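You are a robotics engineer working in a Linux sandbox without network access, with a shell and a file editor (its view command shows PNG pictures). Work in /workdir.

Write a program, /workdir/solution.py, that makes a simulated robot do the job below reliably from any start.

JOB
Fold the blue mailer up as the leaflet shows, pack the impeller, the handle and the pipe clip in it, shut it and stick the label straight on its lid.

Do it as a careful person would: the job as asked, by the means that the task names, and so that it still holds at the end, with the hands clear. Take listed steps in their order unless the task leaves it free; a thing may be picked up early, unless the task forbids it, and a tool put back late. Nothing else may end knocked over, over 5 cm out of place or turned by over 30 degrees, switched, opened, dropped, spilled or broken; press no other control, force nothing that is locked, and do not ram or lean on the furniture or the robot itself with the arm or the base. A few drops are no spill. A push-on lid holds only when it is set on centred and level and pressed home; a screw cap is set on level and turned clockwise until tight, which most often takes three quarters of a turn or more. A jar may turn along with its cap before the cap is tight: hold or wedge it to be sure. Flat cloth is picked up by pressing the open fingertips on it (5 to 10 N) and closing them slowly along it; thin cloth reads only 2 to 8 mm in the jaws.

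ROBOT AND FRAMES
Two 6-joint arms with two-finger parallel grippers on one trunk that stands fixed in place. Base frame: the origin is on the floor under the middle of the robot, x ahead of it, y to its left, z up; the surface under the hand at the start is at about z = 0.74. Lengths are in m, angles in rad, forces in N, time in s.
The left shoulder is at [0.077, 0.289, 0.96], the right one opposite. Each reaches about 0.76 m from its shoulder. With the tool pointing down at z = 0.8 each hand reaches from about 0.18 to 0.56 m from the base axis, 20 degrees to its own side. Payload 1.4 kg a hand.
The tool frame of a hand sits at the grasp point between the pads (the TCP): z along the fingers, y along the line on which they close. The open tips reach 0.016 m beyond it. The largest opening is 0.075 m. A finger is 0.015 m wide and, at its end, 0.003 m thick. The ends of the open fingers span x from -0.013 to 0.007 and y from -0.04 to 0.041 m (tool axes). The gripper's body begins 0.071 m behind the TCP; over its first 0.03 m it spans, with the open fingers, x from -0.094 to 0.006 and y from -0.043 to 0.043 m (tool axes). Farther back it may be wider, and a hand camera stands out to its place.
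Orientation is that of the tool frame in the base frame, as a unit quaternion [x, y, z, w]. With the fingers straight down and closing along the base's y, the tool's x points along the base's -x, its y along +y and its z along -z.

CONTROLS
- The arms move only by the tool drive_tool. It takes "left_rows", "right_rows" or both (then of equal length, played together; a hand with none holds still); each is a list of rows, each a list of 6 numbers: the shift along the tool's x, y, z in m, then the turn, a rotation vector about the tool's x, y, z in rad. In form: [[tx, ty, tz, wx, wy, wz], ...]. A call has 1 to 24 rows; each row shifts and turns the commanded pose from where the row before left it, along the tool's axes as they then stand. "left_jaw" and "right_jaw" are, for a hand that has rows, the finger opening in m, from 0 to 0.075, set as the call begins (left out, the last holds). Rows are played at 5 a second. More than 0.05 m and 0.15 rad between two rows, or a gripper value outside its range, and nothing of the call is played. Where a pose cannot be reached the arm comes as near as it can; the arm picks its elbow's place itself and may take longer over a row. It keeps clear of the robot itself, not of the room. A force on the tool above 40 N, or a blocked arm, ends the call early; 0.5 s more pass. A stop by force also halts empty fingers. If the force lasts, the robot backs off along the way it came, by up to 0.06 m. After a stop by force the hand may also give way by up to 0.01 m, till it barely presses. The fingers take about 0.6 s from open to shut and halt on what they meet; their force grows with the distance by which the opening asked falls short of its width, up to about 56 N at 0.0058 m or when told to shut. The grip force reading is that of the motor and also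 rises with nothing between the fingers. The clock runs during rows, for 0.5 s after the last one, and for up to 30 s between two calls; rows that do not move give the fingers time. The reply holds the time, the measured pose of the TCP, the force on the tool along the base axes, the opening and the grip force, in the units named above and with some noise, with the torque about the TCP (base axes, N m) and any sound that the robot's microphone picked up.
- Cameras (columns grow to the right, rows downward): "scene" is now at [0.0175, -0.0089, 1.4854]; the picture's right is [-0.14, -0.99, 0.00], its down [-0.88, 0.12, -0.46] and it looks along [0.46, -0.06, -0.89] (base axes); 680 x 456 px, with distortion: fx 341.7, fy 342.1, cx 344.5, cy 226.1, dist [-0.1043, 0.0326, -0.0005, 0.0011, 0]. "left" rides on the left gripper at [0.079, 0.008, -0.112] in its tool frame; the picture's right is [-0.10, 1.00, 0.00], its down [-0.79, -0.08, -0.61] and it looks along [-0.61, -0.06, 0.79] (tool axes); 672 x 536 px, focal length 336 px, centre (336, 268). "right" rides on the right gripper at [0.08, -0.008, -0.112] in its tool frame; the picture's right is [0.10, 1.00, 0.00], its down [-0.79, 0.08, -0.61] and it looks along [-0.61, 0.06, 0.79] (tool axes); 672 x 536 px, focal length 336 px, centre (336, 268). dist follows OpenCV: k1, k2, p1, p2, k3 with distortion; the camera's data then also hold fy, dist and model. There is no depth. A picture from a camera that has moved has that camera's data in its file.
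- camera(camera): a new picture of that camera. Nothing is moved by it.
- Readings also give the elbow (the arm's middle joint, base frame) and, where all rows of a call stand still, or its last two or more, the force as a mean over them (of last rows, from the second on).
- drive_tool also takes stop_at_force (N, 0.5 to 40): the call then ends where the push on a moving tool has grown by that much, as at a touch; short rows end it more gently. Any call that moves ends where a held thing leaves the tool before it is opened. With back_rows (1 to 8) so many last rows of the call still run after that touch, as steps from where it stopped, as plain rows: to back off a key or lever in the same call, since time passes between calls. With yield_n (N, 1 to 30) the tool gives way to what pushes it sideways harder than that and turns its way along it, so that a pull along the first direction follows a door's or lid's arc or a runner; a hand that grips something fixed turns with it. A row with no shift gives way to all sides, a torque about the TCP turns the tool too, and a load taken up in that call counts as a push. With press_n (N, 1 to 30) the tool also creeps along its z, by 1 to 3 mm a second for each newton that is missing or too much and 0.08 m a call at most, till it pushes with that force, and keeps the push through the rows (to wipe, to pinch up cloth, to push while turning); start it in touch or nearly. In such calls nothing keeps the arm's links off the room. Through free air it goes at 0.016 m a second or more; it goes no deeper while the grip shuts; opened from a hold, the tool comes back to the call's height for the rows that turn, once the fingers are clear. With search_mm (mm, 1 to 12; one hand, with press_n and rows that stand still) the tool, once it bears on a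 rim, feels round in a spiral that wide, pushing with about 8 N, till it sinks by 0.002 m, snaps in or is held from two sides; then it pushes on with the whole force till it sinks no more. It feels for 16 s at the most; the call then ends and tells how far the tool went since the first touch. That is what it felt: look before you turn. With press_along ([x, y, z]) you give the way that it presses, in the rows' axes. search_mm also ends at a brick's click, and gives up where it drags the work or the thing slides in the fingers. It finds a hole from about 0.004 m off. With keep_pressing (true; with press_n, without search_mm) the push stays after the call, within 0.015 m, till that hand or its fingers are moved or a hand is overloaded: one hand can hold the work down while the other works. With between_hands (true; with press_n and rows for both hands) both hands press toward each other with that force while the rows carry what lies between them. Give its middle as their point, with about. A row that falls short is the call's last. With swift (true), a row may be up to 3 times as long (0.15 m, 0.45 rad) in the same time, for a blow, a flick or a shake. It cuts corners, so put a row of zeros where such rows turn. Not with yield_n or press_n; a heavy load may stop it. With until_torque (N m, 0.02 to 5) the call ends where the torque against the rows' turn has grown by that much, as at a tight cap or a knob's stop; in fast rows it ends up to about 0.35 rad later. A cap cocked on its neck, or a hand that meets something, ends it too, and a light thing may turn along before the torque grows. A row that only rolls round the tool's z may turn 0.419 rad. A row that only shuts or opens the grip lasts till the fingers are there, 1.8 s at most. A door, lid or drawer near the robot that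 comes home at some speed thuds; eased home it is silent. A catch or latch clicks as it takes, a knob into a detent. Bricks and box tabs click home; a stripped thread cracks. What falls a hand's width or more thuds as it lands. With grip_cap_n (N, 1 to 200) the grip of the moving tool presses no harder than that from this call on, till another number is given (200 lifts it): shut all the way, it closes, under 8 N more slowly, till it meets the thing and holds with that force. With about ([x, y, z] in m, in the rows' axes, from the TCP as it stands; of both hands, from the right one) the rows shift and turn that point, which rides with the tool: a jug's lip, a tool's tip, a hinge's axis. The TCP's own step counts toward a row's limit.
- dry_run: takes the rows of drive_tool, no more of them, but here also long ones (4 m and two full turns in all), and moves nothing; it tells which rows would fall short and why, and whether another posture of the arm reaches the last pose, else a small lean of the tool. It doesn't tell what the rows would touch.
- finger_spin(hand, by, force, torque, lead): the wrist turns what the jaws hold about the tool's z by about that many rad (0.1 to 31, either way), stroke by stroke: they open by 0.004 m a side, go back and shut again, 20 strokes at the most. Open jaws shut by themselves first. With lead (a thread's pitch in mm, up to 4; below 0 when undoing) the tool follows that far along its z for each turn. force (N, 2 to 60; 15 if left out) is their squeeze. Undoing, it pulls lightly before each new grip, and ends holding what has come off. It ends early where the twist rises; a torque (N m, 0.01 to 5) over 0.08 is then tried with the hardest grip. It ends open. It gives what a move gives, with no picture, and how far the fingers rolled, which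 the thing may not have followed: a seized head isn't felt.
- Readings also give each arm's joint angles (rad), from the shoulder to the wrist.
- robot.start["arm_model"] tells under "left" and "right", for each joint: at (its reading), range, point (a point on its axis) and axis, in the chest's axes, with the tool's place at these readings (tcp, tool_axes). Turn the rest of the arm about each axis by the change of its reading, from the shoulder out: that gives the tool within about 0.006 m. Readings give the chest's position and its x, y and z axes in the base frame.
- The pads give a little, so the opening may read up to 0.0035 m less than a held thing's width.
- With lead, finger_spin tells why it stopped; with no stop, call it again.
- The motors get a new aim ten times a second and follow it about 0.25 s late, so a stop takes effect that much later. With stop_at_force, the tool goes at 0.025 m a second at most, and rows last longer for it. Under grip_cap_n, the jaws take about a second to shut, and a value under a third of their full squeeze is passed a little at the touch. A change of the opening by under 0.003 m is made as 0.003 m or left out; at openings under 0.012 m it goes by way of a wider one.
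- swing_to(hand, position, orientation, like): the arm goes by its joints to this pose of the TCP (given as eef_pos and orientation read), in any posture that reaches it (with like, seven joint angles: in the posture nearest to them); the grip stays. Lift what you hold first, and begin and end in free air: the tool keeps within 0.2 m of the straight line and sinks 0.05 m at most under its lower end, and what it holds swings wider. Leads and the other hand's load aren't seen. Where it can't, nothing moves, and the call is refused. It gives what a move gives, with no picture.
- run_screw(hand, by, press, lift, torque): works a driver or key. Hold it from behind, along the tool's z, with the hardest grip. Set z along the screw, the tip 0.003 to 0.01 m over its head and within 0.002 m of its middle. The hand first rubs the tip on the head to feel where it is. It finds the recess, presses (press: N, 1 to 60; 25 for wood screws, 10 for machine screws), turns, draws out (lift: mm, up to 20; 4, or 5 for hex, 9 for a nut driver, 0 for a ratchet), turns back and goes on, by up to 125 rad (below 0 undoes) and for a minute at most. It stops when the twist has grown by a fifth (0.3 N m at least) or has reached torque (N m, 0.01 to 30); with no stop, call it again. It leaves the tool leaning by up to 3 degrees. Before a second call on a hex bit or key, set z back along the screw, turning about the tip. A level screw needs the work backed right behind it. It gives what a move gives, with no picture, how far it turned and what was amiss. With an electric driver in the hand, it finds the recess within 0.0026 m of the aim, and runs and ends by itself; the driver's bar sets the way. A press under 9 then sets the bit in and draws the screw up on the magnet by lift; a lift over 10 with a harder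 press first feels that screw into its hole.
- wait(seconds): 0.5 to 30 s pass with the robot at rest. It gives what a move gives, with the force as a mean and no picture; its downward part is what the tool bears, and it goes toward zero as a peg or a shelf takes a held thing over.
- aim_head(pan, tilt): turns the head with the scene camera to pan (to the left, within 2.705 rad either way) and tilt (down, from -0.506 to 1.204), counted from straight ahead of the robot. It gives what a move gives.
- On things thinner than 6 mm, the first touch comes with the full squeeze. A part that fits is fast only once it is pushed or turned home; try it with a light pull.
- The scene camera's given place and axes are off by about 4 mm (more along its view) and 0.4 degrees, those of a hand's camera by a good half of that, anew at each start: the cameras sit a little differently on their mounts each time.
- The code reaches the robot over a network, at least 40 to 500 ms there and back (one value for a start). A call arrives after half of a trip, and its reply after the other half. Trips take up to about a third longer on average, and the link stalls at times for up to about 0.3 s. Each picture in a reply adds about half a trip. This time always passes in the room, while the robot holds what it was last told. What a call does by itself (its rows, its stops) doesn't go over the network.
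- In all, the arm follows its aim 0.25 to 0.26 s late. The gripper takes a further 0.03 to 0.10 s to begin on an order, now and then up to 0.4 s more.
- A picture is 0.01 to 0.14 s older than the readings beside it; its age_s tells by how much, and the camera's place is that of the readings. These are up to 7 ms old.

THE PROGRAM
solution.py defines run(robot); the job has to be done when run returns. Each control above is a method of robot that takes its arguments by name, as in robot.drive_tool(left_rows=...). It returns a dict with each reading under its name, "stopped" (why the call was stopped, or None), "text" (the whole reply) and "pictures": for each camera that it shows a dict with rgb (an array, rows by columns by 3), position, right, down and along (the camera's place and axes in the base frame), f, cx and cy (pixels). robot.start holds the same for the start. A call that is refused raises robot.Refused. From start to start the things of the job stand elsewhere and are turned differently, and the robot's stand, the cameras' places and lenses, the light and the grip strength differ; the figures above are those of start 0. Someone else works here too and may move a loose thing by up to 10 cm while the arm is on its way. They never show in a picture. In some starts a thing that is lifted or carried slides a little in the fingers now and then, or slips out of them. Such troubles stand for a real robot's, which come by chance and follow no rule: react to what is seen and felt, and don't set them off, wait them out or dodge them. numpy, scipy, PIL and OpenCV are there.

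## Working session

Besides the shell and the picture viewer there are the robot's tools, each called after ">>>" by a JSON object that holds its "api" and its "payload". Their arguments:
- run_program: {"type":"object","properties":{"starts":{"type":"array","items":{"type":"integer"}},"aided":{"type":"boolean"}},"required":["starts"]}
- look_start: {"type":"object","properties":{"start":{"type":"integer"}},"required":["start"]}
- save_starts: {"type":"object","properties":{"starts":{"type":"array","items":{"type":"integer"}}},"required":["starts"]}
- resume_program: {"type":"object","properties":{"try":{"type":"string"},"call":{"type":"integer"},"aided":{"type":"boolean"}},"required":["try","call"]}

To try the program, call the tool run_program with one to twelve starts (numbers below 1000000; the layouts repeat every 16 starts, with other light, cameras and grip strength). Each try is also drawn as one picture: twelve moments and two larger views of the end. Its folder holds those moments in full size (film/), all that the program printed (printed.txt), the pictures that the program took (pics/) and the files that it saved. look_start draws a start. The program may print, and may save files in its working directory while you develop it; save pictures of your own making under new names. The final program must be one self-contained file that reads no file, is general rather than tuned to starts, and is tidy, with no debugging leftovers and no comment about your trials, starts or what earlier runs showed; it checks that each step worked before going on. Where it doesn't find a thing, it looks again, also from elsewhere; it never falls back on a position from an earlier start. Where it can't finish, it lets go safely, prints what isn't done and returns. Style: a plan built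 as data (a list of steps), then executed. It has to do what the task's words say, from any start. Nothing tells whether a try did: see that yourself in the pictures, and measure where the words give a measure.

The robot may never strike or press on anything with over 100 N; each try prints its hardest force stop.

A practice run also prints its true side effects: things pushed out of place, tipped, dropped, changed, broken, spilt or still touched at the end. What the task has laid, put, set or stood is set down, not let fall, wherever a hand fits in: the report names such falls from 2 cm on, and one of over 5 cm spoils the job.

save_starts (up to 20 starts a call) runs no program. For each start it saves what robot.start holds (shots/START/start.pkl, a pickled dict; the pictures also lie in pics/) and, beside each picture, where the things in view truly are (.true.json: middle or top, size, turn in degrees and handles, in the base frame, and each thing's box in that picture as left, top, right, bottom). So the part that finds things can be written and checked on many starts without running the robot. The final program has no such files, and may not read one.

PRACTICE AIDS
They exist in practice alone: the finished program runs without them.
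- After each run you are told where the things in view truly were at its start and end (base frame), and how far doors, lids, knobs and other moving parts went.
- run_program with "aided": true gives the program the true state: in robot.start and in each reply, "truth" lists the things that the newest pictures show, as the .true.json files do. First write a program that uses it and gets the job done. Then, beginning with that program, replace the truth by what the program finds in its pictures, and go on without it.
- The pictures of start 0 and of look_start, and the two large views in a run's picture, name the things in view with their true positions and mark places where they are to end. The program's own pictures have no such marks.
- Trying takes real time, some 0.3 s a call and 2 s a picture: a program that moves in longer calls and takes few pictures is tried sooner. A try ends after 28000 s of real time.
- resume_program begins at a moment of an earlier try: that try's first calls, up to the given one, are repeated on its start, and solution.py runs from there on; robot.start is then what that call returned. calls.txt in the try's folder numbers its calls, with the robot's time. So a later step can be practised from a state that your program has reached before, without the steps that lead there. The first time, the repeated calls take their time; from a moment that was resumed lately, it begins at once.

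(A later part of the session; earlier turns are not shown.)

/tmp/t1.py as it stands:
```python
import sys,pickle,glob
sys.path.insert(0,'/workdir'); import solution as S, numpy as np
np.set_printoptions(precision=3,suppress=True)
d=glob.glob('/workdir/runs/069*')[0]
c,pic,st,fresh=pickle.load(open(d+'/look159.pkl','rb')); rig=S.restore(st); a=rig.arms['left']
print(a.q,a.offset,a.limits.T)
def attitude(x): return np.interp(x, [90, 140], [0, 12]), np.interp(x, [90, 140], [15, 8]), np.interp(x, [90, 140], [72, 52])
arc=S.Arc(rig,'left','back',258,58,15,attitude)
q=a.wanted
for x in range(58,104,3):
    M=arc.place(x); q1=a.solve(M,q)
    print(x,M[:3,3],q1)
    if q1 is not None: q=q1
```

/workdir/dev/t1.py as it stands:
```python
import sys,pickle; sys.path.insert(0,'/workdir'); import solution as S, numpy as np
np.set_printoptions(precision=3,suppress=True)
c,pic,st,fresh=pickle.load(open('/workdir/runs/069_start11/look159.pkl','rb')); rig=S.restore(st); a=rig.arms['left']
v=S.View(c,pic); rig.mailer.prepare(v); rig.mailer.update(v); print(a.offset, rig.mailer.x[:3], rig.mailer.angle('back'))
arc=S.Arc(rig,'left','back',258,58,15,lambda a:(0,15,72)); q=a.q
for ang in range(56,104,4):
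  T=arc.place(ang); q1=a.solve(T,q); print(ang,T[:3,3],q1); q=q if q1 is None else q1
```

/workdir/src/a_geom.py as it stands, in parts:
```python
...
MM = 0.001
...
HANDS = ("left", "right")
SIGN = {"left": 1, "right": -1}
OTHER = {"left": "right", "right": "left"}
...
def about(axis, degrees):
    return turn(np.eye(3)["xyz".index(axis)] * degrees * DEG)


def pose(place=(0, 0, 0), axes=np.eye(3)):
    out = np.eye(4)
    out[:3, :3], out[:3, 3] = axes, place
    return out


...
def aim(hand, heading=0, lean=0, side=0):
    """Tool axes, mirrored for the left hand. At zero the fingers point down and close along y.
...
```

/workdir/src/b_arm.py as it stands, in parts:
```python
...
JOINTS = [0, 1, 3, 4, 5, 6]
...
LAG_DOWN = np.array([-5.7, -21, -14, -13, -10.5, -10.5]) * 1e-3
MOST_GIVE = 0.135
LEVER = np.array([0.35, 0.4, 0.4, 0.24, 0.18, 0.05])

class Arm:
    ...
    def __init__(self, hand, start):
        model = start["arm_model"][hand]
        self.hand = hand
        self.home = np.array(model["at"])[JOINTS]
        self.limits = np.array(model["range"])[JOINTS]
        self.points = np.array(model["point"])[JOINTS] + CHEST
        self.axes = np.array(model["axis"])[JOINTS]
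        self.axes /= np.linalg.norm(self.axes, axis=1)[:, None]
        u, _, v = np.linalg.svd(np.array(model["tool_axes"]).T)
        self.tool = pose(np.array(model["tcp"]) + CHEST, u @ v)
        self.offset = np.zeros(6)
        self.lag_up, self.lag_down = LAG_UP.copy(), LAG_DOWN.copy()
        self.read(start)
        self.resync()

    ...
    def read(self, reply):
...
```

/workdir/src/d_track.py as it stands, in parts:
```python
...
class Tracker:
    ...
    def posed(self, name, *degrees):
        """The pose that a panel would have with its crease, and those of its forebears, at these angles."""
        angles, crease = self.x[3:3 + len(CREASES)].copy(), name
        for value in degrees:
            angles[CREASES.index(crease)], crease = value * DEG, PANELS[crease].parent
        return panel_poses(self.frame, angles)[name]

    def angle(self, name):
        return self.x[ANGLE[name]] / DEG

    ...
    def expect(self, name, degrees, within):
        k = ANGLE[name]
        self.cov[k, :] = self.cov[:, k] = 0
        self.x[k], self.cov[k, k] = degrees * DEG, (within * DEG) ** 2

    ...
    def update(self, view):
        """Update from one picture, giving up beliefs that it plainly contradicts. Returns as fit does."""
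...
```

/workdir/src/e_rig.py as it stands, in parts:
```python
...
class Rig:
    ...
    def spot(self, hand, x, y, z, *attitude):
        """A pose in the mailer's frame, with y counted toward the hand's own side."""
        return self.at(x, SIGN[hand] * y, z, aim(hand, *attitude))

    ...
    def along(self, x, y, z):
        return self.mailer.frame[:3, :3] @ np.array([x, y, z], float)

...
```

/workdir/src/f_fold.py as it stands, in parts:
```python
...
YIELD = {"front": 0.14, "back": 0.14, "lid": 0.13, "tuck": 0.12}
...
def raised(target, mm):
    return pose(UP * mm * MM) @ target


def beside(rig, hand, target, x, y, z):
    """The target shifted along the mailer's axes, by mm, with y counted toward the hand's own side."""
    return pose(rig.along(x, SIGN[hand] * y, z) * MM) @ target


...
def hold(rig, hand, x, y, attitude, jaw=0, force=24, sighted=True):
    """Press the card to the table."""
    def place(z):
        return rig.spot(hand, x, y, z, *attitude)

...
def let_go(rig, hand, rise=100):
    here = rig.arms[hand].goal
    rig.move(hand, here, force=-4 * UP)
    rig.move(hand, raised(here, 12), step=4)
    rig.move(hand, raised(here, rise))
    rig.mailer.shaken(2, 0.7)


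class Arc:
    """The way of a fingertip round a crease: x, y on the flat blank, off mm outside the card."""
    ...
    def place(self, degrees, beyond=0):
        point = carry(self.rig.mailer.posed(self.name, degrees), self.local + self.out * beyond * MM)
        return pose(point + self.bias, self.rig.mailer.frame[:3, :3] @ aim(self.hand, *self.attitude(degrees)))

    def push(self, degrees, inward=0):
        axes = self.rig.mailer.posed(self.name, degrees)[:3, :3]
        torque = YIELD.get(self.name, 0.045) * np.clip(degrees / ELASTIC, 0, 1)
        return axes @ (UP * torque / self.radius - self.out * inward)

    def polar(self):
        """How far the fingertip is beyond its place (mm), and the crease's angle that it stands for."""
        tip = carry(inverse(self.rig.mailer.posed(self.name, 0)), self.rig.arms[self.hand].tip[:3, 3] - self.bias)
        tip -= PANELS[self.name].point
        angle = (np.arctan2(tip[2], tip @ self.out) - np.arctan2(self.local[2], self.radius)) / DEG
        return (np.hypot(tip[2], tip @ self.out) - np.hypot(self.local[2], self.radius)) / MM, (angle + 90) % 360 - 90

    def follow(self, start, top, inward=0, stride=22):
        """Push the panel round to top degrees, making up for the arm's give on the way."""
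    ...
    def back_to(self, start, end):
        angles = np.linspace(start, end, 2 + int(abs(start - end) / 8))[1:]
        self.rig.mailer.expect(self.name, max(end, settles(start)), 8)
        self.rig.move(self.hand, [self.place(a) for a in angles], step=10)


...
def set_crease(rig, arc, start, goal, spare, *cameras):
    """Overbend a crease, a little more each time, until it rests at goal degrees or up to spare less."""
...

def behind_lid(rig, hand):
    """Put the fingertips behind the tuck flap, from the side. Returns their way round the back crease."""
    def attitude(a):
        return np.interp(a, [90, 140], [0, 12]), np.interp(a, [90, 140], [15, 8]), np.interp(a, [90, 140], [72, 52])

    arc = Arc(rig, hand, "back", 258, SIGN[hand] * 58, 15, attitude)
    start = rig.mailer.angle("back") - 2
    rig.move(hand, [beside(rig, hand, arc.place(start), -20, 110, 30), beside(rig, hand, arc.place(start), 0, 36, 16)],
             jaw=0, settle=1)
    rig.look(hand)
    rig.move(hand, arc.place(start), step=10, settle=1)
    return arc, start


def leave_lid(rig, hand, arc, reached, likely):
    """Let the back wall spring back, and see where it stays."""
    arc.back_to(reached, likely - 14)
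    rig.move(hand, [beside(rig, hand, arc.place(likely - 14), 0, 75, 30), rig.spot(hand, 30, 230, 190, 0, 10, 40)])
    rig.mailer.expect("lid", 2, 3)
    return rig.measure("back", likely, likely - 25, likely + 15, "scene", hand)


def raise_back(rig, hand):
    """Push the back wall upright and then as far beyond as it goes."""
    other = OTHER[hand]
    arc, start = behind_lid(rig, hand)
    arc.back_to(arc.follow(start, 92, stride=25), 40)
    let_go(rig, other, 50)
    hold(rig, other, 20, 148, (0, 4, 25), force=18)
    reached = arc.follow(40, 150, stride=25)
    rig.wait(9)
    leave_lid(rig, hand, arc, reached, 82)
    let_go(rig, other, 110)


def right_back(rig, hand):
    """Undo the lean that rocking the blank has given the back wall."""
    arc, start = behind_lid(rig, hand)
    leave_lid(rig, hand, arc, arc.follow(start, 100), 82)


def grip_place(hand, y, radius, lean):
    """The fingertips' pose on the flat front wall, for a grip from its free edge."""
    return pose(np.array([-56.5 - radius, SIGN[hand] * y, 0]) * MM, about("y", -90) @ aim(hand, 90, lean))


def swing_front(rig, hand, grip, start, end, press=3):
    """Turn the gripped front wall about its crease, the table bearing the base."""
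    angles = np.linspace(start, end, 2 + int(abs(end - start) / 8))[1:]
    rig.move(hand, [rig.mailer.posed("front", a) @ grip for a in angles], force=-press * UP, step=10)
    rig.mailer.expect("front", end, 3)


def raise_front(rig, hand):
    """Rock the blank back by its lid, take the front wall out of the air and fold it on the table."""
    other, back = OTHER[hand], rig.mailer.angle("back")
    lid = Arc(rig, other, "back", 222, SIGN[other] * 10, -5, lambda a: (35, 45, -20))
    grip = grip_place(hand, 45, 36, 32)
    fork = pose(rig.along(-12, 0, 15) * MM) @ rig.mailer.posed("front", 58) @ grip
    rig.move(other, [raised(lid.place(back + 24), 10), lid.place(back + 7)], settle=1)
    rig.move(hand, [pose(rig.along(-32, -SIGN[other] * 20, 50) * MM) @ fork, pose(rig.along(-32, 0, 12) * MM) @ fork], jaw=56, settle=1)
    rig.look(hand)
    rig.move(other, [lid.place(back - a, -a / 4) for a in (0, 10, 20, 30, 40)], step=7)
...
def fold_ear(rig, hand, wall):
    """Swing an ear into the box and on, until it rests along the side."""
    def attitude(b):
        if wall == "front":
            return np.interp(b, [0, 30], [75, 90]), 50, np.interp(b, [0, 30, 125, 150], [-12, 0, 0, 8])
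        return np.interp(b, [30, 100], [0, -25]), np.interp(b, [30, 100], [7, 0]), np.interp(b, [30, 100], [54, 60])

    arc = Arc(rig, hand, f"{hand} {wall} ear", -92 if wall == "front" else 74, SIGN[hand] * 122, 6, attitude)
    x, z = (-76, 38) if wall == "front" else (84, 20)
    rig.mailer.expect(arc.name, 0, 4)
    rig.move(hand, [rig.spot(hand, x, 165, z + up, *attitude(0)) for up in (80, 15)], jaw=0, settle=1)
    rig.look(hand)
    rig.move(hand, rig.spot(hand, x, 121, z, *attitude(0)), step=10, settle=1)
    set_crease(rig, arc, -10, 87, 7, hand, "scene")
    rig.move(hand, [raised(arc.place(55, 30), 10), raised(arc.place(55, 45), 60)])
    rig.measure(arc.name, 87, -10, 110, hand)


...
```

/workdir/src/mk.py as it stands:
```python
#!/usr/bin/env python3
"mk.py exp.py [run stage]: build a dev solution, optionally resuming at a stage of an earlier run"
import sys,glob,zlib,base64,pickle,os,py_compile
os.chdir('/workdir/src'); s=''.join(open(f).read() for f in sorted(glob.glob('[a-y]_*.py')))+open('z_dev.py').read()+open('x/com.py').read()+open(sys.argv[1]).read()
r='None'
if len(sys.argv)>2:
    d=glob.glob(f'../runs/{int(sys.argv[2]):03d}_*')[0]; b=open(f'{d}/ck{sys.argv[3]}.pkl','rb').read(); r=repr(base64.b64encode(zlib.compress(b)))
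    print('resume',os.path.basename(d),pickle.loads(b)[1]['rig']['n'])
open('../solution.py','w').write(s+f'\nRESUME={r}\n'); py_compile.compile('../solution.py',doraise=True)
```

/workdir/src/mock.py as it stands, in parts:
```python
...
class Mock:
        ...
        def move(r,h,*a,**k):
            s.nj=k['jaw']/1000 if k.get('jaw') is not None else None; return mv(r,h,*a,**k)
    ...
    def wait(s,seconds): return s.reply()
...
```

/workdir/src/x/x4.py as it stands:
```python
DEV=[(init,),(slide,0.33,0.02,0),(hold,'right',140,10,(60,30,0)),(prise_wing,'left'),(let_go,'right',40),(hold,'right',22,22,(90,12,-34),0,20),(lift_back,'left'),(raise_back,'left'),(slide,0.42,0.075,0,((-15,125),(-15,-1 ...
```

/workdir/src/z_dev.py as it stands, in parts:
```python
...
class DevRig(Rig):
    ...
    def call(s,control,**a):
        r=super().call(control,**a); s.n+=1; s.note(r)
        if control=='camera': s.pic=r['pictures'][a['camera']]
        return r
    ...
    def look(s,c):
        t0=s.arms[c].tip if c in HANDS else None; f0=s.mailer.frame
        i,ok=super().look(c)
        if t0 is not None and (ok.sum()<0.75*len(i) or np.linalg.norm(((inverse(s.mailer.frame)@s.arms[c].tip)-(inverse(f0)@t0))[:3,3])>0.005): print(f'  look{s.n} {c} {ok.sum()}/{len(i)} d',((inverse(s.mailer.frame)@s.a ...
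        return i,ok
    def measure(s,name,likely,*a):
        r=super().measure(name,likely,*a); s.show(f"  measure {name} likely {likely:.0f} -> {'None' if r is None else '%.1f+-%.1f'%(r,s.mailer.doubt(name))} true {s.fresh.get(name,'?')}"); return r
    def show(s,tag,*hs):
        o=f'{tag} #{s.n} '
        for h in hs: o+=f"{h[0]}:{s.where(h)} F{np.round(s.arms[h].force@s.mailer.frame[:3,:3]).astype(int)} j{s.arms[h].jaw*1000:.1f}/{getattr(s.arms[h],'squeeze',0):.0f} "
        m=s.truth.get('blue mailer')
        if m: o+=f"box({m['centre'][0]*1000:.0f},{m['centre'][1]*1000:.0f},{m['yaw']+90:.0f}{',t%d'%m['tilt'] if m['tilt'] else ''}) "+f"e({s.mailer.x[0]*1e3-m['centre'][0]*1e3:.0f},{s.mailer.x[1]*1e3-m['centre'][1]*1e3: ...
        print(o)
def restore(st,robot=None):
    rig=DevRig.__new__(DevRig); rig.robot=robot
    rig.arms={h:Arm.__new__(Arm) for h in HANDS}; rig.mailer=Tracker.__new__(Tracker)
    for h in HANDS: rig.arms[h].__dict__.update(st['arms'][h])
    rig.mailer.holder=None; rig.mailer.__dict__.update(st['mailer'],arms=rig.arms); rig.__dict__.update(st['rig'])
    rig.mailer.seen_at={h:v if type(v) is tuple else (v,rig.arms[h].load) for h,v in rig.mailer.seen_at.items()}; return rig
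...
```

```bash
cd /workdir/src; python3 - <<'E'
s=open('b_arm.py').read()
s=s.replace('''        self.limits = np.array(model["range"])[JOINTS]
''','''        self.limits = np.array(model["range"])[JOINTS]
        self.limits[2, 0] = STRAIGHT_ELBOW
''').replace('MOST_GIVE = 0.135','MOST_GIVE = 0.135\nSTRAIGHT_ELBOW = 0.3')
open('b_arm.py','w').write(s)
s=open('z_dev.py').read()
s=s.replace("    for h in HANDS: rig.arms[h].__dict__.update(st['arms'][h])","    for h in HANDS: rig.arms[h].__dict__.update(st['arms'][h]); rig.arms[h].limits[2,0]=STRAIGHT_ELBOW")
open('z_dev.py','w').write(s)
s=open('f_fold.py').read()
s=s.replace('''        return np.interp(a, [90, 140], [0, 12]), np.interp(a, [90, 140], [15, 8]), np.interp(a, [90, 140], [72, 52])''','''        return np.interp(a, [90, 140], [0, 12]), np.interp(a, [90, 140], [lean, 8]), np.interp(a, [90, 140], [72, 52])''').replace('def behind_lid(rig, hand):','def behind_lid(rig, hand, lean):').replace('''    other = OTHER[hand]
    arc, start = behind_lid(rig, hand)''','''    other = OTHER[hand]
    arc, start = behind_lid(rig, hand, 15)''').replace('''    arc, start = behind_lid(rig, hand)
    leave_lid''','''    arc, start = behind_lid(rig, hand, 25)
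    leave_lid''')
open('f_fold.py','w').write(s)
E
./mk.py x/x4.py; python3 /tmp/t1.py; python3 mock.py 11;  ./mk.py x/x4.py 69 11
```

```text
[-0.075  1.25   0.587  1.004  0.269  0.227] [ 0.021 -0.007  0.002  0.02   0.07   0.042] [[-2.583 -1.536  0.3   -1.536  0.035 -2.059]
 [ 3.019  2.059  3.054  1.536  3.107  2.059]]
58 [0.588 0.118 0.904] [-0.015  1.05   1.048  0.399  0.308  0.539]
61 [0.579 0.119 0.91 ] [-0.016  1.     1.12   0.379  0.307  0.537]
64 [0.57  0.119 0.916] [-0.016  0.951  1.19   0.36   0.307  0.535]
67 [0.561 0.12  0.921] [-0.017  0.904  1.257  0.341  0.306  0.533]
70 [0.551 0.12  0.926] [-0.018  0.859  1.321  0.324  0.306  0.531]
73 [0.541 0.121 0.93 ] [-0.019  0.814  1.385  0.307  0.305  0.529]
76 [0.531 0.121 0.933] [-0.02   0.771  1.446  0.291  0.305  0.527]
79 [0.521 0.122 0.936] [-0.021  0.73   1.507  0.274  0.304  0.524]
82 [0.511 0.122 0.939] [-0.022  0.689  1.566  0.258  0.303  0.522]
85 [0.501 0.123 0.941] [-0.024  0.65   1.624  0.242  0.303  0.519]
88 [0.49  0.123 0.942] [-0.025  0.612  1.681  0.225  0.302  0.516]
91 [0.48  0.124 0.943] [-0.025  0.58   1.72   0.243  0.304  0.49 ]
94 [0.469 0.124 0.944] [-0.023  0.559  1.725  0.325  0.313  0.42 ]
97 [0.459 0.125 0.943] [-0.02   0.539  1.732  0.399  0.324  0.355]
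100 [0.448 0.125 0.943] [-0.017  0.52   1.742  0.465  0.336  0.294]
103 [0.438 0.126 0.941] [-0.014  0.502  1.753  0.524  0.35   0.238]
== 0 init @0
== 1 slide 0.33 0.02 0 @3
== 2 hold right 140 10 (60, 30, 0) @18
== 3 prise_wing left @23
== 4 let_go right 40 @34
== 5 hold right 22 22 (90, 12, -34) 0 20 @37
== 6 lift_back left @42
== 7 raise_back left @54
== 8 slide 0.42 0.075 0 ((-15, 125), (-15, -125)) 
== 9 raise_front right @100
== 10 hold_front right @120
== 11 right_back left @128
== 12 fold_ear left back @137
== 13 fold_ear left front @154
== 14 curl_wall left @171
== 15 wipe_wall left ((57, 48, 26, 4), (56, 38, 14
== 16 lock_wall left @196
EXC Trouble("the tabs of the left wall didn't click") [('lock_wall', 1129)]
resume 069_start11 156
```

>>> {"api": "resume_program", "payload": {"try": "069_start11", "call": 156, "aided": true}}

```text
start 11: the program ran to its end; ended at 528 s after 95 calls; force stops 0; side effects: wp mailer front is still touched; picture: runs/070_start11/film.png
truly, at the start (base frame, m): blue mailer middle [0.256, 0.042, 0.741], turned -98.0 degrees; impeller middle [0.341, 0.363, 0.748], turned -130.0 degrees; blue mailer inside top [0.26, 0.042, 0.743], turned -98.0 degrees; handle middle [0.527, 0.298, 0.748], turned 97.0 degrees; pipe clip middle [0.423, 0.427, 0.748], turned 170.0 degrees; label middle [0.232, -0.3, 0.815], turned -119.0 degrees; label feeder middle [0.264, -0.319, 0.777], turned -119.0 degrees; blue mailer right lid wing middle [0.419, -0.084, 0.741], turned to 0.0 degrees (shut 90.0, open 0.0); blue mailer right inner wall middle [0.228, -0.152, 0.741], turned to 0.0 degrees (shut 90.0, open 0.0); blue mailer right back ear middle [0.329, -0.079, 0.741], turned to 0.0 degrees (shut 90.0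, open 0.0); blue mailer right wall top middle [0.234, -0.116, 0.741], turned to 0.0 degrees (shut 90.0, open 0.0); blue mailer right outer wall middle [0.239, -0.079, 0.741], turned to -0.0 degrees (shut 90.0, open 0.0); blue mailer lid middle [0.434, 0.017, 0.741], turned to -0.0 degrees (shut 90.0, open 0.0); blue mailer tuck flap middle [0.518, 0.006, 0.741], turned to -0.0 degrees (shut 90.0, open 0.0); blue mailer back wall middle [0.346, 0.03, 0.741], turned to -0.0 degrees (shut 90.0, open 0.0); blue mailer left inner wall middle [0.283, 0.237, 0.741], turned to 0.0 degrees (shut 90.0, open 0.0)
truly, at the end (base frame, m): blue mailer middle [0.427, 0.057, 0.742], turned -95.0 degrees; impeller middle [0.341, 0.363, 0.748], turned -130.0 degrees; blue mailer inside top [0.431, 0.057, 0.743], turned -95.0 degrees; handle middle [0.532, 0.299, 0.748], turned 96.0 degrees; pipe clip middle [0.423, 0.427, 0.748], turned 170.0 degrees; label middle [0.232, -0.3, 0.815], turned -119.0 degrees; blue mailer front wall middle [0.369, 0.062, 0.775], turned to 87.1 degrees (shut 90.0, open 0.0); blue mailer right front ear middle [0.36, -0.047, 0.774], turned to 1.1 degrees (shut 90.0, open 0.0); blue mailer left inner wall middle [0.436, 0.164, 0.818], turned to 66.0 degrees (shut 90.0, open 0.0); blue mailer left wall top middle [0.439, 0.191, 0.796], turned to 31.3 degrees (shut 90.0, open 0.0); blue mailer left lid wing middle [0.532, 0.15, 0.858], turned to 12.6 degrees (shut 90.0, open 0.0); blue mailer left outer wall middle [0.437, 0.168, 0.767], turned to 48.0 degrees (shut 90.0, open 0.0); blue mailer right outer wall middle [0.416, -0.065, 0.742], turned to 0.3 degrees (shut 90.0, open 0.0); blue mailer left back ear middle [0.48, 0.139, 0.781], turned to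 86.3 degrees (shut 90.0, open 0.0); blue mailer left front ear middle [0.402, 0.145, 0.776], turned to 88.9 degrees (shut 90.0, open 0.0); blue mailer back wall middle [0.496, 0.051, 0.773], turned to 68.1 degrees (shut 90.0, open 0.0)
truly, parts that move: blue mailer right lid wing turns from 90 (shut) to 0 (open) degrees: 0 at the start, 0 to 0.1 on the way, 0.1 at the end; blue mailer right inner wall turns from 90 (shut) to 0 (open) degrees: 0 at the start, 0 to 0 on the way, -0 at the end; blue mailer right back ear turns from 90 (shut) to 0 (open) degrees: 0 at the start, -4.4 to 0.1 on the way, -1.2 at the end; blue mailer right wall top turns from 90 (shut) to 0 (open) degrees: 0 at the start, 0 to 8.5 on the way, 1.2 at the end; blue mailer right outer wall turns from 90 (shut) to 0 (open) degrees: -0 at the start, -0 to 2.4 on the way, 0.3 at the end; blue mailer lid turns from 90 (shut) to 0 (open) degrees: -0 at the start, -1.3 to 13.3 on the way, 0.8 at the end; blue mailer tuck flap turns from 90 (shut) to 0 (open) degrees: -0 at the start, -0.7 to 1.3 on the way, -0.7 at the end; blue mailer back wall turns from 90 (shut) to 0 (open) degrees: -0 at the start, -0 to 137.7 on the way, 68.1 at the end
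 front=90 lbe=87 lfe=89 li=6 lo=83 lt=6 lw=13
== 15 wipe_wall left ((57, 48, 26, 4), (56, 38, 14, 4), (50, 34, 2, 4), (40, 32, 0, 3.5), (28, 30, 0, 3), (20, 30, 0, 2.5), (19, 30, 0, 2)) @220 t=484.5
stroke 57 48 [ 2.5 -0.1 -4.2] #222 l:[-8.2 64.4 74.6] F[0 4 0] j47.5/0 box(411,63,-3) e(-4,3,-0) back=68 front=90 lbe=99 lfe=90 li=17 lo=90 lt=63 lw=13
stroke 56 38 [ 3.9 -0.2 -5.7] #224 l:[-6.3 66.  63.1] F[-5  5  6] j38.0/2 box(411,63,-4) e(-4,3,1) back=68 front=90 lbe=98 lfe=95 li=51 lo=90 lt=57 lw=13
stroke 50 34 [ 5.2 -0.3 -6.2] #226 l:[-2.7 66.2 51.4] F[-5  6  8] j34.3/3 box(411,63,-4) e(-4,3,1) back=68 front=90 lbe=94 lfe=95 li=88 lo=90 lt=45 lw=13
  !! 227 ['stopped in row 3 (left hand): the held thing left the tool; the commanded pose is now th
stroke 40 32 [-0.6  0.2 -8. ] #229 l:[ 3.7 65.9 43. ] F[-8  5 16] j33.0/7 box(421,57,-5) e(-4,5,1) back=67 front=88 lbe=92 lfe=90 li=107 lo=90 lt=35 lw=13
stroke 28 30 [-10.6   1.3 -17.2] #231 l:[10.4 65.7 43.4] F[-10   6  18] j32.0/17 box(442,45,-8) e(-8,8,1) back=68 front=85 lbe=90 lfe=90 li=109 lo=90 lt=34 lw=13
stroke 20 30 [-20.    3.6 -20. ] #233 l:[17.2 64.4 43.4] F[-14   5  22] j32.0/18 box(467,30,-12,t1) e(-13,11,2) back=68 front=81 lbe=89 lfe=89 li=110 lo=89 lt=34 lw=13
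stroke 19 30 [-20.   5. -20.] #235 l:[20.5 63.  43. ] F[-16   5  22] j32.0/17 box(477,22,-14,t2) e(-14,13,3) back=68 front=79 lbe=89 lfe=89 li=110 lo=89 lt=34 lw=13
== 16 lock_wall left @235 t=503.8
close #237 l:[22.9 62.1 48.3] F[-6  5  3] j31.7/31 box(477,22,-14,t1) e(-14,13,3) back=68 front=79 lbe=89 lfe=89 li=112 lo=89 lt=32 lw=13
drag 3 #239 l:[21.6 63.2 45.5] F[-9  3 15] j31.7/31 box(477,22,-14,t1) e(-14,13,3) back=68 front=79 lbe=89 lfe=89 li=112 lo=89 lt=32 lw=13
drag 10 #241 l:[20.6 63.3 44. ] F[-10   4  19] j31.7/30 box(477,21,-14,t2) e(-14,14,3) back=68 front=79 lbe=89 lfe=89 li=112 lo=89 lt=32 lw=13
drag 16 #243 l:[19.5 63.5 41.9] F[-12   6  24] j30.7/30 box(477,21,-14,t2) e(-14,13,3) back=68 front=79 lbe=89 lfe=89 li=112 lo=89 lt=32 lw=13
drag 22 #245 l:[16.4 64.7 35.4] F[-11   4  28] j31.0/31 box(478,21,-14,t1) e(-14,13,3) back=68 front=79 lbe=89 lfe=89 li=112 lo=89 lt=32 lw=13
drag 28 #247 l:[14.9 64.9 33.5] F[-12   6  32] j31.0/32 box(478,21,-14,t1) e(-14,13,3) back=68 front=79 lbe=89 lfe=89 li=112 lo=89 lt=32 lw=13
left #251 l:[ 20.9 154.4 119. ] F[ 0 -1 -2] j74.6/0 box(427,57,-5) e(-5,5,0) back=68 front=87 lbe=86 lfe=89 li=66 lo=48 lt=31 lw=13
EXC Trouble("the tabs of the left wall didn't click") [('lock_wall', 1129)]
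```

```bash
cd /workdir/src; cut -c1-210 ../runs/070*/printed.txt | head -40; ls ../runs/070*/pics | head -80 | tr '\n' ' '
```

```text
== 11 right_back left @156 t=341.8
  arc 100 now 100 b-2 shift[ 4.3  0.8 -2.8] #165 l:[ 36.2  60.1 200.2] F[ 2 -2 -3] j0.0/42 box(411,68,-3) e(-5,1,0) back=98 front=89 lw=13
  measure back likely 82 -> 79.5+-1.2 true 79.4 #168 box(411,68,-3) e(-2,1,0) back=79 front=89 lw=13
== 12 fold_ear left back @168 t=370.7
  arc 148 now 148 b1 shift[ 9.9 -1.2  0. ] #182 l:[35.2 56.1 23.8] F[-4  1  2] j0.0/42 box(411,68,-3) e(-2,2,0) back=68 front=89 lbe=145 lw=13
  measure left back ear likely 85 -> None true 87.0 #186 box(411,68,-3) e(-2,1,0) back=68 front=89 lbe=87 lw=13
  measure left back ear likely 87 -> 84.4+-1.0 true 87.0 #188 box(411,68,-3) e(-2,1,0) back=68 front=89 lbe=87 lw=13
== 13 fold_ear left front @188 t=412.0
  arc 148 now 154 b-5 shift[10.7 -0.  -2.1] #202 l:[-37.7  58.1  36. ] F[-3  1  2] j0.0/42 box(411,68,-3) e(-2,1,0) back=68 front=89 lbe=87 lfe=149
  measure left front ear likely 89 -> None true 88.9 #206 box(411,68,-3) e(-2,0,0) back=68 front=89 lbe=87 lfe=89 lw=13
  measure left front ear likely 87 -> None true 88.9 #208 box(411,68,-3) e(-2,0,0) back=68 front=89 lbe=87 lfe=89 lw=13
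== 14 curl_wall left @208 t=457.1
up #218 l:[ -4.5  95.3 124.1] F[ 3  2 -2] j0.0/41 box(411,63,-3) e(-4,3,-0) back=68 front=90 lbe=87 lfe=89 li=6 lo=83 lt=6 lw=13
== 15 wipe_wall left ((57, 48, 26, 4), (56, 38, 14, 4), (50, 34, 2, 4), (40, 32, 0, 3.5), (28, 30, 0, 3), (20, 30, 0, 2.5), (19, 30, 0, 2)) @220 t=484.5
stroke 57 48 [ 2.5 -0.1 -4.2] #222 l:[-8.2 64.4 74.6] F[0 4 0] j47.5/0 box(411,63,-3) e(-4,3,-0) back=68 front=90 lbe=99 lfe=90 li=17 lo=90 lt=63 lw=13
stroke 56 38 [ 3.9 -0.2 -5.7] #224 l:[-6.3 66.  63.1] F[-5  5  6] j38.0/2 box(411,63,-4) e(-4,3,1) back=68 front=90 lbe=98 lfe=95 li=51 lo=90 lt=57 lw=13
stroke 50 34 [ 5.2 -0.3 -6.2] #226 l:[-2.7 66.2 51.4] F[-5  6  8] j34.3/3 box(411,63,-4) e(-4,3,1) back=68 front=90 lbe=94 lfe=95 li=88 lo=90 lt=45 lw=13
  !! 227 ['stopped in row 3 (left hand): the held thing left the tool; the commanded pose is now th
stroke 40 32 [-0.6  0.2 -8. ] #229 l:[ 3.7 65.9 43. ] F[-8  5 16] j33.0/7 box(421,57,-5) e(-4,5,1) back=67 front=88 lbe=92 lfe=90 li=107 lo=90 lt=35 lw=13
stroke 28 30 [-10.6   1.3 -17.2] #231 l:[10.4 65.7 43.4] F[-10   6  18] j32.0/17 box(442,45,-8) e(-8,8,1) back=68 front=85 lbe=90 lfe=90 li=109 lo=90 lt=34 lw=13
stroke 20 30 [-20.    3.6 -20. ] #233 l:[17.2 64.4 43.4] F[-14   5  22] j32.0/18 box(467,30,-12,t1) e(-13,11,2) back=68 front=81 lbe=89 lfe=89 li=110 lo=89 lt=34 lw=13
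stroke 19 30 [-20.   5. -20.] #235 l:[20.5 63.  43. ] F[-16   5  22] j32.0/17 box(477,22,-14,t2) e(-14,13,3) back=68 front=79 lbe=89 lfe=89 li=110 lo=89 lt=34 lw=13
== 16 lock_wall left @235 t=503.8
close #237 l:[22.9 62.1 48.3] F[-6  5  3] j31.7/31 box(477,22,-14,t1) e(-14,13,3) back=68 front=79 lbe=89 lfe=89 li=112 lo=89 lt=32 lw=13
drag 3 #239 l:[21.6 63.2 45.5] F[-9  3 15] j31.7/31 box(477,22,-14,t1) e(-14,13,3) back=68 front=79 lbe=89 lfe=89 li=112 lo=89 lt=32 lw=13
drag 10 #241 l:[20.6 63.3 44. ] F[-10   4  19] j31.7/30 box(477,21,-14,t2) e(-14,14,3) back=68 front=79 lbe=89 lfe=89 li=112 lo=89 lt=32 lw=13
drag 16 #243 l:[19.5 63.5 41.9] F[-12   6  24] j30.7/30 box(477,21,-14,t2) e(-14,13,3) back=68 front=79 lbe=89 lfe=89 li=112 lo=89 lt=32 lw=13
drag 22 #245 l:[16.4 64.7 35.4] F[-11   4  28] j31.0/31 box(478,21,-14,t1) e(-14,13,3) back=68 front=79 lbe=89 lfe=89 li=112 lo=89 lt=32 lw=13
drag 28 #247 l:[14.9 64.9 33.5] F[-12   6  32] j31.0/32 box(478,21,-14,t1) e(-14,13,3) back=68 front=79 lbe=89 lfe=89 li=112 lo=89 lt=32 lw=13
left #251 l:[ 20.9 154.4 119. ] F[ 0 -1 -2] j74.6/0 box(427,57,-5) e(-5,5,0) back=68 front=87 lbe=86 lfe=89 li=66 lo=48 lt=31 lw=13
EXC Trouble("the tabs of the left wall didn't click") [('lock_wall', 1129)]
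194_scene.json 194_scene.png 197_left.json 197_left.png 207_scene.json 207_scene.png 210_left.json 210_left.png 225_left.json 225_left.png 226_scene.json 226_scene.png 228_left.json 228_left.png 231_left.json 231_left.png 246_left.json 246_left.png 247_scene.json 247_scene.png 249_left.json 249_left.png 252_left.json 252_left.png 260_left.json 260_left.png 264_left.json 264_left.png 266_left.json 266_left.png 268_left.json 268_left.png 271_left.json 271_left.png 273_left.json 273_left.png 275_left.json 275_left.png 277_left.json 277_left.png 280_left.json 280_left.png 282_left.json 282_left.png 284_left.json 284_left.png 286_left.json 286_left.png 288_left.json 288_left.png 290_left.json 290_left.png 294_left.json 294_left.png 
```

```bash
cd /workdir/src
cat > x/x7.py <<'E'
def rb1(rig,hand):
    other = OTHER[hand]
    arc, start = behind_lid(rig, hand, 15)
    arc.back_to(arc.follow(start, 92, stride=25), 40)
    let_go(rig, other, 50)
    hold(rig, other, 20, 148, (0, 4, 25), force=18)
    reached = arc.follow(40, 142, stride=25)
def rb2(rig,hand):
    rig.mailer.expect('back',132,3); rig.mailer.expect('lid',6,3)
    def P(x,y,off,a,att): return Arc(rig,hand,'back',x,SIGN[hand]*y,off,lambda d:att).place(a)
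    arc=Arc(rig,hand,'back',116,SIGN[hand]*40,3,lambda d:(75,12,0))
    way=[P(225,52,10,140,(25,8,40)),P(185,46,6,137,(45,10,25)),P(150,42,4,135,(65,12,10)),arc.place(133)]
    rig.move(hand,way,step=10,force=[arc.push(135)*k for k in(.35,.45,.65,1)])
    rig.call('camera',camera='scene'); rig.show('root',hand)
    for a,f in ((140,3),(146,4),(150,6),(153,8),(156,11)):
        rig.move(hand,arc.place(a),step=3,force=arc.push(a)/np.linalg.norm(arc.push(a))*f,rest=4)
        rig.call('camera',camera=hand); rig.show(f'press {a} {f} polar {arc.polar()[0]:.0f} {arc.polar()[1]:.0f}',hand)
    rig.wait(8)
    rig.call('camera',camera='scene'); rig.show('held',hand)
    def attitude(a):
        return np.interp(a, [90, 140], [0, 12]), np.interp(a, [90, 140], [15, 8]), np.interp(a, [90, 140], [72, 52])
    big = Arc(rig, hand, "back", 258, SIGN[hand] * 58, 15, attitude)
    rig.move(hand,[arc.place(125),P(150,42,4,125,(65,12,10)),P(185,46,6,125,(45,10,25)),P(225,52,10,125,(25,8,40)),big.place(125)],step=12)
    leave_lid(rig, hand, big, 125, 88)
    let_go(rig, OTHER[hand], 110)
DEV=[(stop,)]*7+[(rb1,'left'),(rb2,'left'),(stop,)]
E
./mk.py x/x7.py 69 7; ALL=1 python3 mock.py 11
```

```text
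resume 069_start11 71
== 7 rb1 left @71 l:cross -20@74-93(244,58,75) r:cross -20@86-87(20,-148,3) l:tuck 1@91-91(-65,58,163)
== 8 rb2 left @94 l:cross -20@94-109(-86,57,132) l:lid -4@98-108(3,40,28) r:cross -20@112-112(20,-148,3)
== 9 stop @115
```

>>> {"api": "resume_program", "payload": {"try": "069_start11", "call": 71, "aided": true}}

```text
start 11: the program ran to its end; ended at 250 s after 47 calls; force stops 0; side effects: none; picture: runs/071_start11/film.png
truly, at the start (base frame, m): blue mailer middle [0.256, 0.042, 0.741], turned -98.0 degrees; impeller middle [0.341, 0.363, 0.748], turned -130.0 degrees; blue mailer inside top [0.26, 0.042, 0.743], turned -98.0 degrees; handle middle [0.527, 0.298, 0.748], turned 97.0 degrees; pipe clip middle [0.423, 0.427, 0.748], turned 170.0 degrees; label middle [0.232, -0.3, 0.815], turned -119.0 degrees; label feeder middle [0.264, -0.319, 0.777], turned -119.0 degrees; blue mailer right lid wing middle [0.419, -0.084, 0.741], turned to 0.0 degrees (shut 90.0, open 0.0); blue mailer right inner wall middle [0.228, -0.152, 0.741], turned to 0.0 degrees (shut 90.0, open 0.0); blue mailer right back ear middle [0.329, -0.079, 0.741], turned to 0.0 degrees (shut 90.0, open 0.0); blue mailer right wall top middle [0.234, -0.116, 0.741], turned to 0.0 degrees (shut 90.0, open 0.0); blue mailer right outer wall middle [0.239, -0.079, 0.741], turned to -0.0 degrees (shut 90.0, open 0.0); blue mailer lid middle [0.434, 0.017, 0.741], turned to -0.0 degrees (shut 90.0, open 0.0); blue mailer tuck flap middle [0.518, 0.006, 0.741], turned to -0.0 degrees (shut 90.0, open 0.0); blue mailer back wall middle [0.346, 0.03, 0.741], turned to -0.0 degrees (shut 90.0, open 0.0); blue mailer left inner wall middle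 [0.283, 0.237, 0.741], turned to 0.0 degrees (shut 90.0, open 0.0)
truly, at the end (base frame, m): blue mailer middle [0.317, 0.022, 0.741], turned -96.0 degrees; impeller middle [0.341, 0.363, 0.748], turned -130.0 degrees; blue mailer inside top [0.321, 0.022, 0.743], turned -96.0 degrees; handle middle [0.532, 0.299, 0.748], turned 96.0 degrees; pipe clip middle [0.423, 0.427, 0.748], turned 170.0 degrees; label middle [0.232, -0.3, 0.815], turned -119.0 degrees; blue mailer right lid wing middle [0.343, -0.083, 0.863], turned to 0.1 degrees (shut 90.0, open 0.0); blue mailer right back ear middle [0.373, -0.089, 0.776], turned to -38.9 degrees (shut 90.0, open 0.0); blue mailer right wall top middle [0.3, -0.136, 0.742], turned to 0.3 degrees (shut 90.0, open 0.0); blue mailer right outer wall middle [0.304, -0.099, 0.741], turned to -0.0 degrees (shut 90.0, open 0.0); blue mailer right inner wall middle [0.296, -0.173, 0.742], turned to -0.0 degrees (shut 90.0, open 0.0); blue mailer lid middle [0.354, 0.018, 0.863], turned to 1.4 degrees (shut 90.0, open 0.0); blue mailer left lid wing middle [0.36, 0.12, 0.862], turned to 12.7 degrees (shut 90.0, open 0.0); blue mailer tuck flap middle [0.341, 0.02, 0.947], turned to -1.1 degrees (shut 90.0, open 0.0); blue mailer right front ear middle [0.216, -0.077, 0.742], turned to 1.4 degrees (shut 90.0, open 0.0); blue mailer back wall middle [0.368, 0.017, 0.775], turned to 98.3 degrees (shut 90.0, open 0.0)
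truly, parts that move: blue mailer right lid wing turns from 90 (shut) to 0 (open) degrees: 0 at the start, 0 to 0.1 on the way, 0.1 at the end; blue mailer right inner wall turns from 90 (shut) to 0 (open) degrees: 0 at the start, 0 to 0 on the way, -0 at the end; blue mailer right back ear turns from 90 (shut) to 0 (open) degrees: 0 at the start, -71.1 to 0.1 on the way, -38.9 at the end; blue mailer right wall top turns from 90 (shut) to 0 (open) degrees: 0 at the start, 0 to 0.3 on the way, 0.3 at the end; blue mailer right outer wall turns from 90 (shut) to 0 (open) degrees: -0 at the start, -0 to 1.6 on the way, -0 at the end; blue mailer lid turns from 90 (shut) to 0 (open) degrees: -0 at the start, -11.3 to 8 on the way, 1.4 at the end; blue mailer tuck flap turns from 90 (shut) to 0 (open) degrees: -0 at the start, -1.1 to 0.9 on the way, -1.1 at the end; blue mailer back wall turns from 90 (shut) to 0 (open) degrees: -0 at the start, -0 to 160.2 on the way, 98.3 at the end
== 7 rb1 left @71 t=133.7
  look74 left 85/94 d [-0.2  3.8 -4.3]
  arc 92 now 92 b2 shift[-4.8 -2.2  0.7] #81 l:[ 63.2  56.8 205.6] F[ 4  2 -1] j0.0/42 box(316,22,-6) e(-2,2,0) back=85 lw=13 lid=8
hold #91 r:[  15.7 -153.3   -0.7] F[ 0  0 17] j0.0/37 box(317,22,-6) e(-3,2,0) back=39 lw=13
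  arc 142 now 141 b-1 shift[-4.3  0.4 -0.6] #97 l:[-91.1  57.4 138.3] F[4 2 0] j0.0/42 box(317,22,-6) e(-3,2,0) back=134 lw=13 lid=7
== 8 rb2 left @97 t=203.0
root #99 l:[ 7.3 42.4 49.4] F[-1  1  6] j0.0/41 box(317,22,-6) e(-3,2,0) back=137 lbe=-3 lw=13 rbe=-3
press 140 3 polar 10 141 #101 l:[ 4.9 42.1 47.5] F[ 2 -1  6] j0.0/41 box(317,22,-6) e(-3,2,0) back=140 lbe=-7 lw=13 rbe=-7
press 146 4 polar 10 144 #103 l:[ 2.9 42.  45.1] F[ 3 -1  8] j0.0/41 box(317,22,-6) e(-3,2,0) back=142 lbe=-12 lw=13 rbe=-12
press 150 6 polar 10 149 #105 l:[-0.6 42.  40.4] F[ 1  1 13] j0.0/41 box(317,22,-6) e(-3,2,0) back=146 lbe=-20 lw=13 rbe=-20
press 153 8 polar 10 151 #107 l:[-2.8 42.  37.7] F[ 1 -1 13] j0.0/42 box(317,22,-6) e(-3,2,0) back=149 lbe=-28 lw=13 rbe=-28
press 156 11 polar 10 155 #109 l:[-5.6 42.1 34. ] F[ 2  1 17] j0.0/42 box(317,22,-6) e(-3,2,0) back=152 lbe=-38 lw=13 rbe=-38
held #111 l:[-10.5  42.7  25.3] F[ 2 -1 12] j0.0/42 box(317,22,-6) e(-3,2,0) back=160 lbe=-71 lw=13 lid=-11 rbe=-71
  measure back likely 88 -> 98.8+-1.0 true 98.3 #115 box(317,22,-6) e(-2,2,0) back=98 lw=13 rbe=-39
== 9 stop @118 t=250.0
```

```bash
cd /workdir/src; python3 - <<'E'
s=open('f_fold.py').read()
a=s.index('def behind_lid'); b=s.index('def grip_place')
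s=s[:a]+'''def raise_back(rig, hand):
    """Push the back wall upright by the tuck flap, lay it over the base and press its crease."""
    def attitude(a):
        return np.interp(a, [90, 140], [0, 12]), np.interp(a, [90, 140], [15, 8]), np.interp(a, [90, 140], [72, 52])

    other, s = OTHER[hand], SIGN[hand]
    arc = Arc(rig, hand, "back", 258, s * 58, 15, attitude)
    start = rig.mailer.angle("back") - 2
    rig.move(hand, [beside(rig, hand, arc.place(start), -20, 110, 30), beside(rig, hand, arc.place(start), 0, 36, 16)],
             jaw=0, settle=1)
    rig.look(hand)
    rig.move(hand, arc.place(start), step=10, settle=1)
    arc.back_to(arc.follow(start, 92, stride=25), 40)
    let_go(rig, other, 50)
    hold(rig, other, 20, 148, (0, 4, 25), force=18)
    arc.follow(40, 142, stride=25)
    way = [Arc(rig, hand, "back", x, s * y, off, lambda a, posture=posture: posture) for x, y, off, posture in
           ((225, 52, 10, (25, 8, 40)), (185, 46, 6, (45, 10, 25)), (150, 42, 4, (65, 12, 10)), (112, 40, 3, (75, 12, 0)))]
    root = way[-1]
    rig.move(hand, [part.place(a) for part, a in zip(way, (140, 137, 135, 133))], step=10,
             force=[part.push(135) for part in way])
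    press = 3
    for _ in range(7):
        rig.move(hand, root.place(147), step=3, force=press * root.push(147) * root.radius / YIELD["back"], rest=8)
        rig.show(f"press {press:.1f} polar {root.polar()[1]:.1f}", hand)
        press = np.clip(press + 0.3 * (148 - root.polar()[1]), 2, 12)
    rig.move(hand, [part.place(125) for part in (*way[::-1], arc)], step=12)
    arc.back_to(125, 72)
    rig.move(hand, [beside(rig, hand, arc.place(72), 0, 75, 30), rig.spot(hand, 30, 230, 190, 0, 10, 40)])
    rig.mailer.expect("lid", 1, 3)
    for side in HANDS:
        rig.mailer.expect(side + " back ear", -8, 5)
    rig.measure("back", 86, 65, 102, "scene", hand)
    let_go(rig, other, 110)


def right_back(rig, hand):
    """Flatten the wing between the fingers, and stand the back wall upright by it."""
    def place(back, lid, out=0):
        grip = pose(np.array([190, SIGN[hand] * (70 + out), out / 12]) * MM, about("y", 90) @ aim(hand, 90, 62))
        return rig.mailer.posed("lid", lid, back) @ grip

    back, lid = rig.mailer.angle("back"), rig.mailer.angle("lid")
    rig.move(hand, [raised(place(back, lid, 110), 30), place(back, lid, 85)], jaw=50, settle=1)
    rig.look(hand)
    back, lid = rig.mailer.angle("back"), rig.mailer.angle("lid")
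    rig.move(hand, place(back, lid), step=12, settle=1)
    rig.move(hand, place(back, lid), jaw=4, rest=5)
    rig.move(hand, place(94, -5), step=4, swing=3, force=rig.along(-1, 0, 0), rest=6)
    rig.call("camera", camera=hand); rig.show("righted", hand)
    rig.move(hand, place(88, -3), jaw=40, rest=3)
    rig.move(hand, place(88, -3, 95), step=15)
    rig.mailer.expect(hand + " wing", 4, 3)
    rig.mailer.expect("lid", -2, 3)
    rig.measure("back", 86, 70, 98, hand, "scene")


'''+s[b:]
s=s.replace('''    x, z = (-76, 38) if wall == "front" else (84, 20)
    rig.mailer.expect(arc.name, 0, 4)
    rig.move(hand, [rig.spot(hand, x, 165, z + up, *attitude(0)) for up in (80, 15)], jaw=0, settle=1)
    rig.look(hand)
    rig.move(hand, rig.spot(hand, x, 121, z, *attitude(0)), step=10, settle=1)
    set_crease(rig, arc, -10, 87, 7, hand, "scene")
''','''    start = -22 if wall == "front" else -34
    rig.mailer.expect(arc.name, 0 if wall == "front" else -6, 5)
    rig.move(hand, [beside(rig, hand, arc.place(start), 0, 48, up) for up in (80, 15)], jaw=0, settle=1)
    rig.look(hand)
    rig.move(hand, arc.place(start), step=10, settle=1)
    set_crease(rig, arc, start, 87, 7, hand, "scene")
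''').replace('''-92 if wall == "front" else 74, SIGN[hand] * 122''','''-92 if wall == "front" else 78, SIGN[hand] * 122''')
open('f_fold.py','w').write(s)
s=open('x/x4.py').read().replace("(right_back,'left'),(fold_ear,'left','back'),(fold_ear,'left','front'),","(fold_ear,'left','back'),(fold_ear,'left','front'),(right_back,'left'),")
open('x/x4.py','w').write(s)
E
./mk.py x/x4.py 69 7; ALL=1 python3 mock.py 11 | cut -c1-420
```

```text
resume 069_start11 71
== 7 raise_back left @71 l:cross -20@74-103(244,58,75) r:cross -20@86-106(20,-148,3) l:tuck 1@91-91(-65,58,163)
== 8 slide 0.42 0.075 0 ((-15, 125), (-15, -125))  l:Ltuck -5@109-117(-15,125,3) l:Llid -8@111-120(-15,125,3) l:Lleft wing -13@112-120(31,157,3) r:cross -20@116-119(-15,-125,3) l:left wing -1@117-120(42,164,3) l:cross -20@117-118(0,136,3) l:left back ear -2@117-117(52,171,3) r:Ltuck -33@117-120(58,-85,3) r:lid -2@117-120(72,-78,3) r:Llid -28@117-120(58,-85,3) r:Lright wing -24@117-120(58,-85,3) r:right wing -1@117-11
== 9 raise_front right @124 l:tuck -4@127-132(74,10,165) l:cross -20@127-132(74,10,165) l:lid -1@127-132(161,10,117) l:Ltuck -22@127-132(151,10,126) r:Ltuck -2@138-138(-49,-45,37) r:cross -20@141-141(-51,-45,37) r:front -4@141-141(-56,-45,37)
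== 10 hold_front right @144 r:cross -20@147-149(-77,-25,34) r:front -4@148-149(-57,-25,39)
== 11 fold_ear left back @152 l:left back ear -3@154-166(37,61,31) l:cross -20@155-166(85,115,14) l:left wing -0@163-164(41,57,30)
== 12 fold_ear left front @170 l:cross -20@174-183(-59,122,37) l:left front ear -2@179-183(-28,61,37)
== 13 right_back left @187 l:bent -11@187-187(92,180,160) l:lid 3@190-191(101,70,127) l:left wing -3@190-194(101,70,127) l:cross -20@190-191(101,70,127)
== 14 curl_wall left @196 r:front -4@198-202(-57,-25,39) r:cross -20@198-202(-57,-25,39)
== 15 wipe_wall left ((57, 48, 26, 4), (56, 38, 14
== 16 lock_wall left @221 l:left front ear -1@221-231(20,76,19) l:left back ear -4@221-231(20,76,13) l:cross -20@221-231(20,76,19)
EXC Trouble("the tabs of the left wall didn't click") [('lock_wall', 1145)]
```

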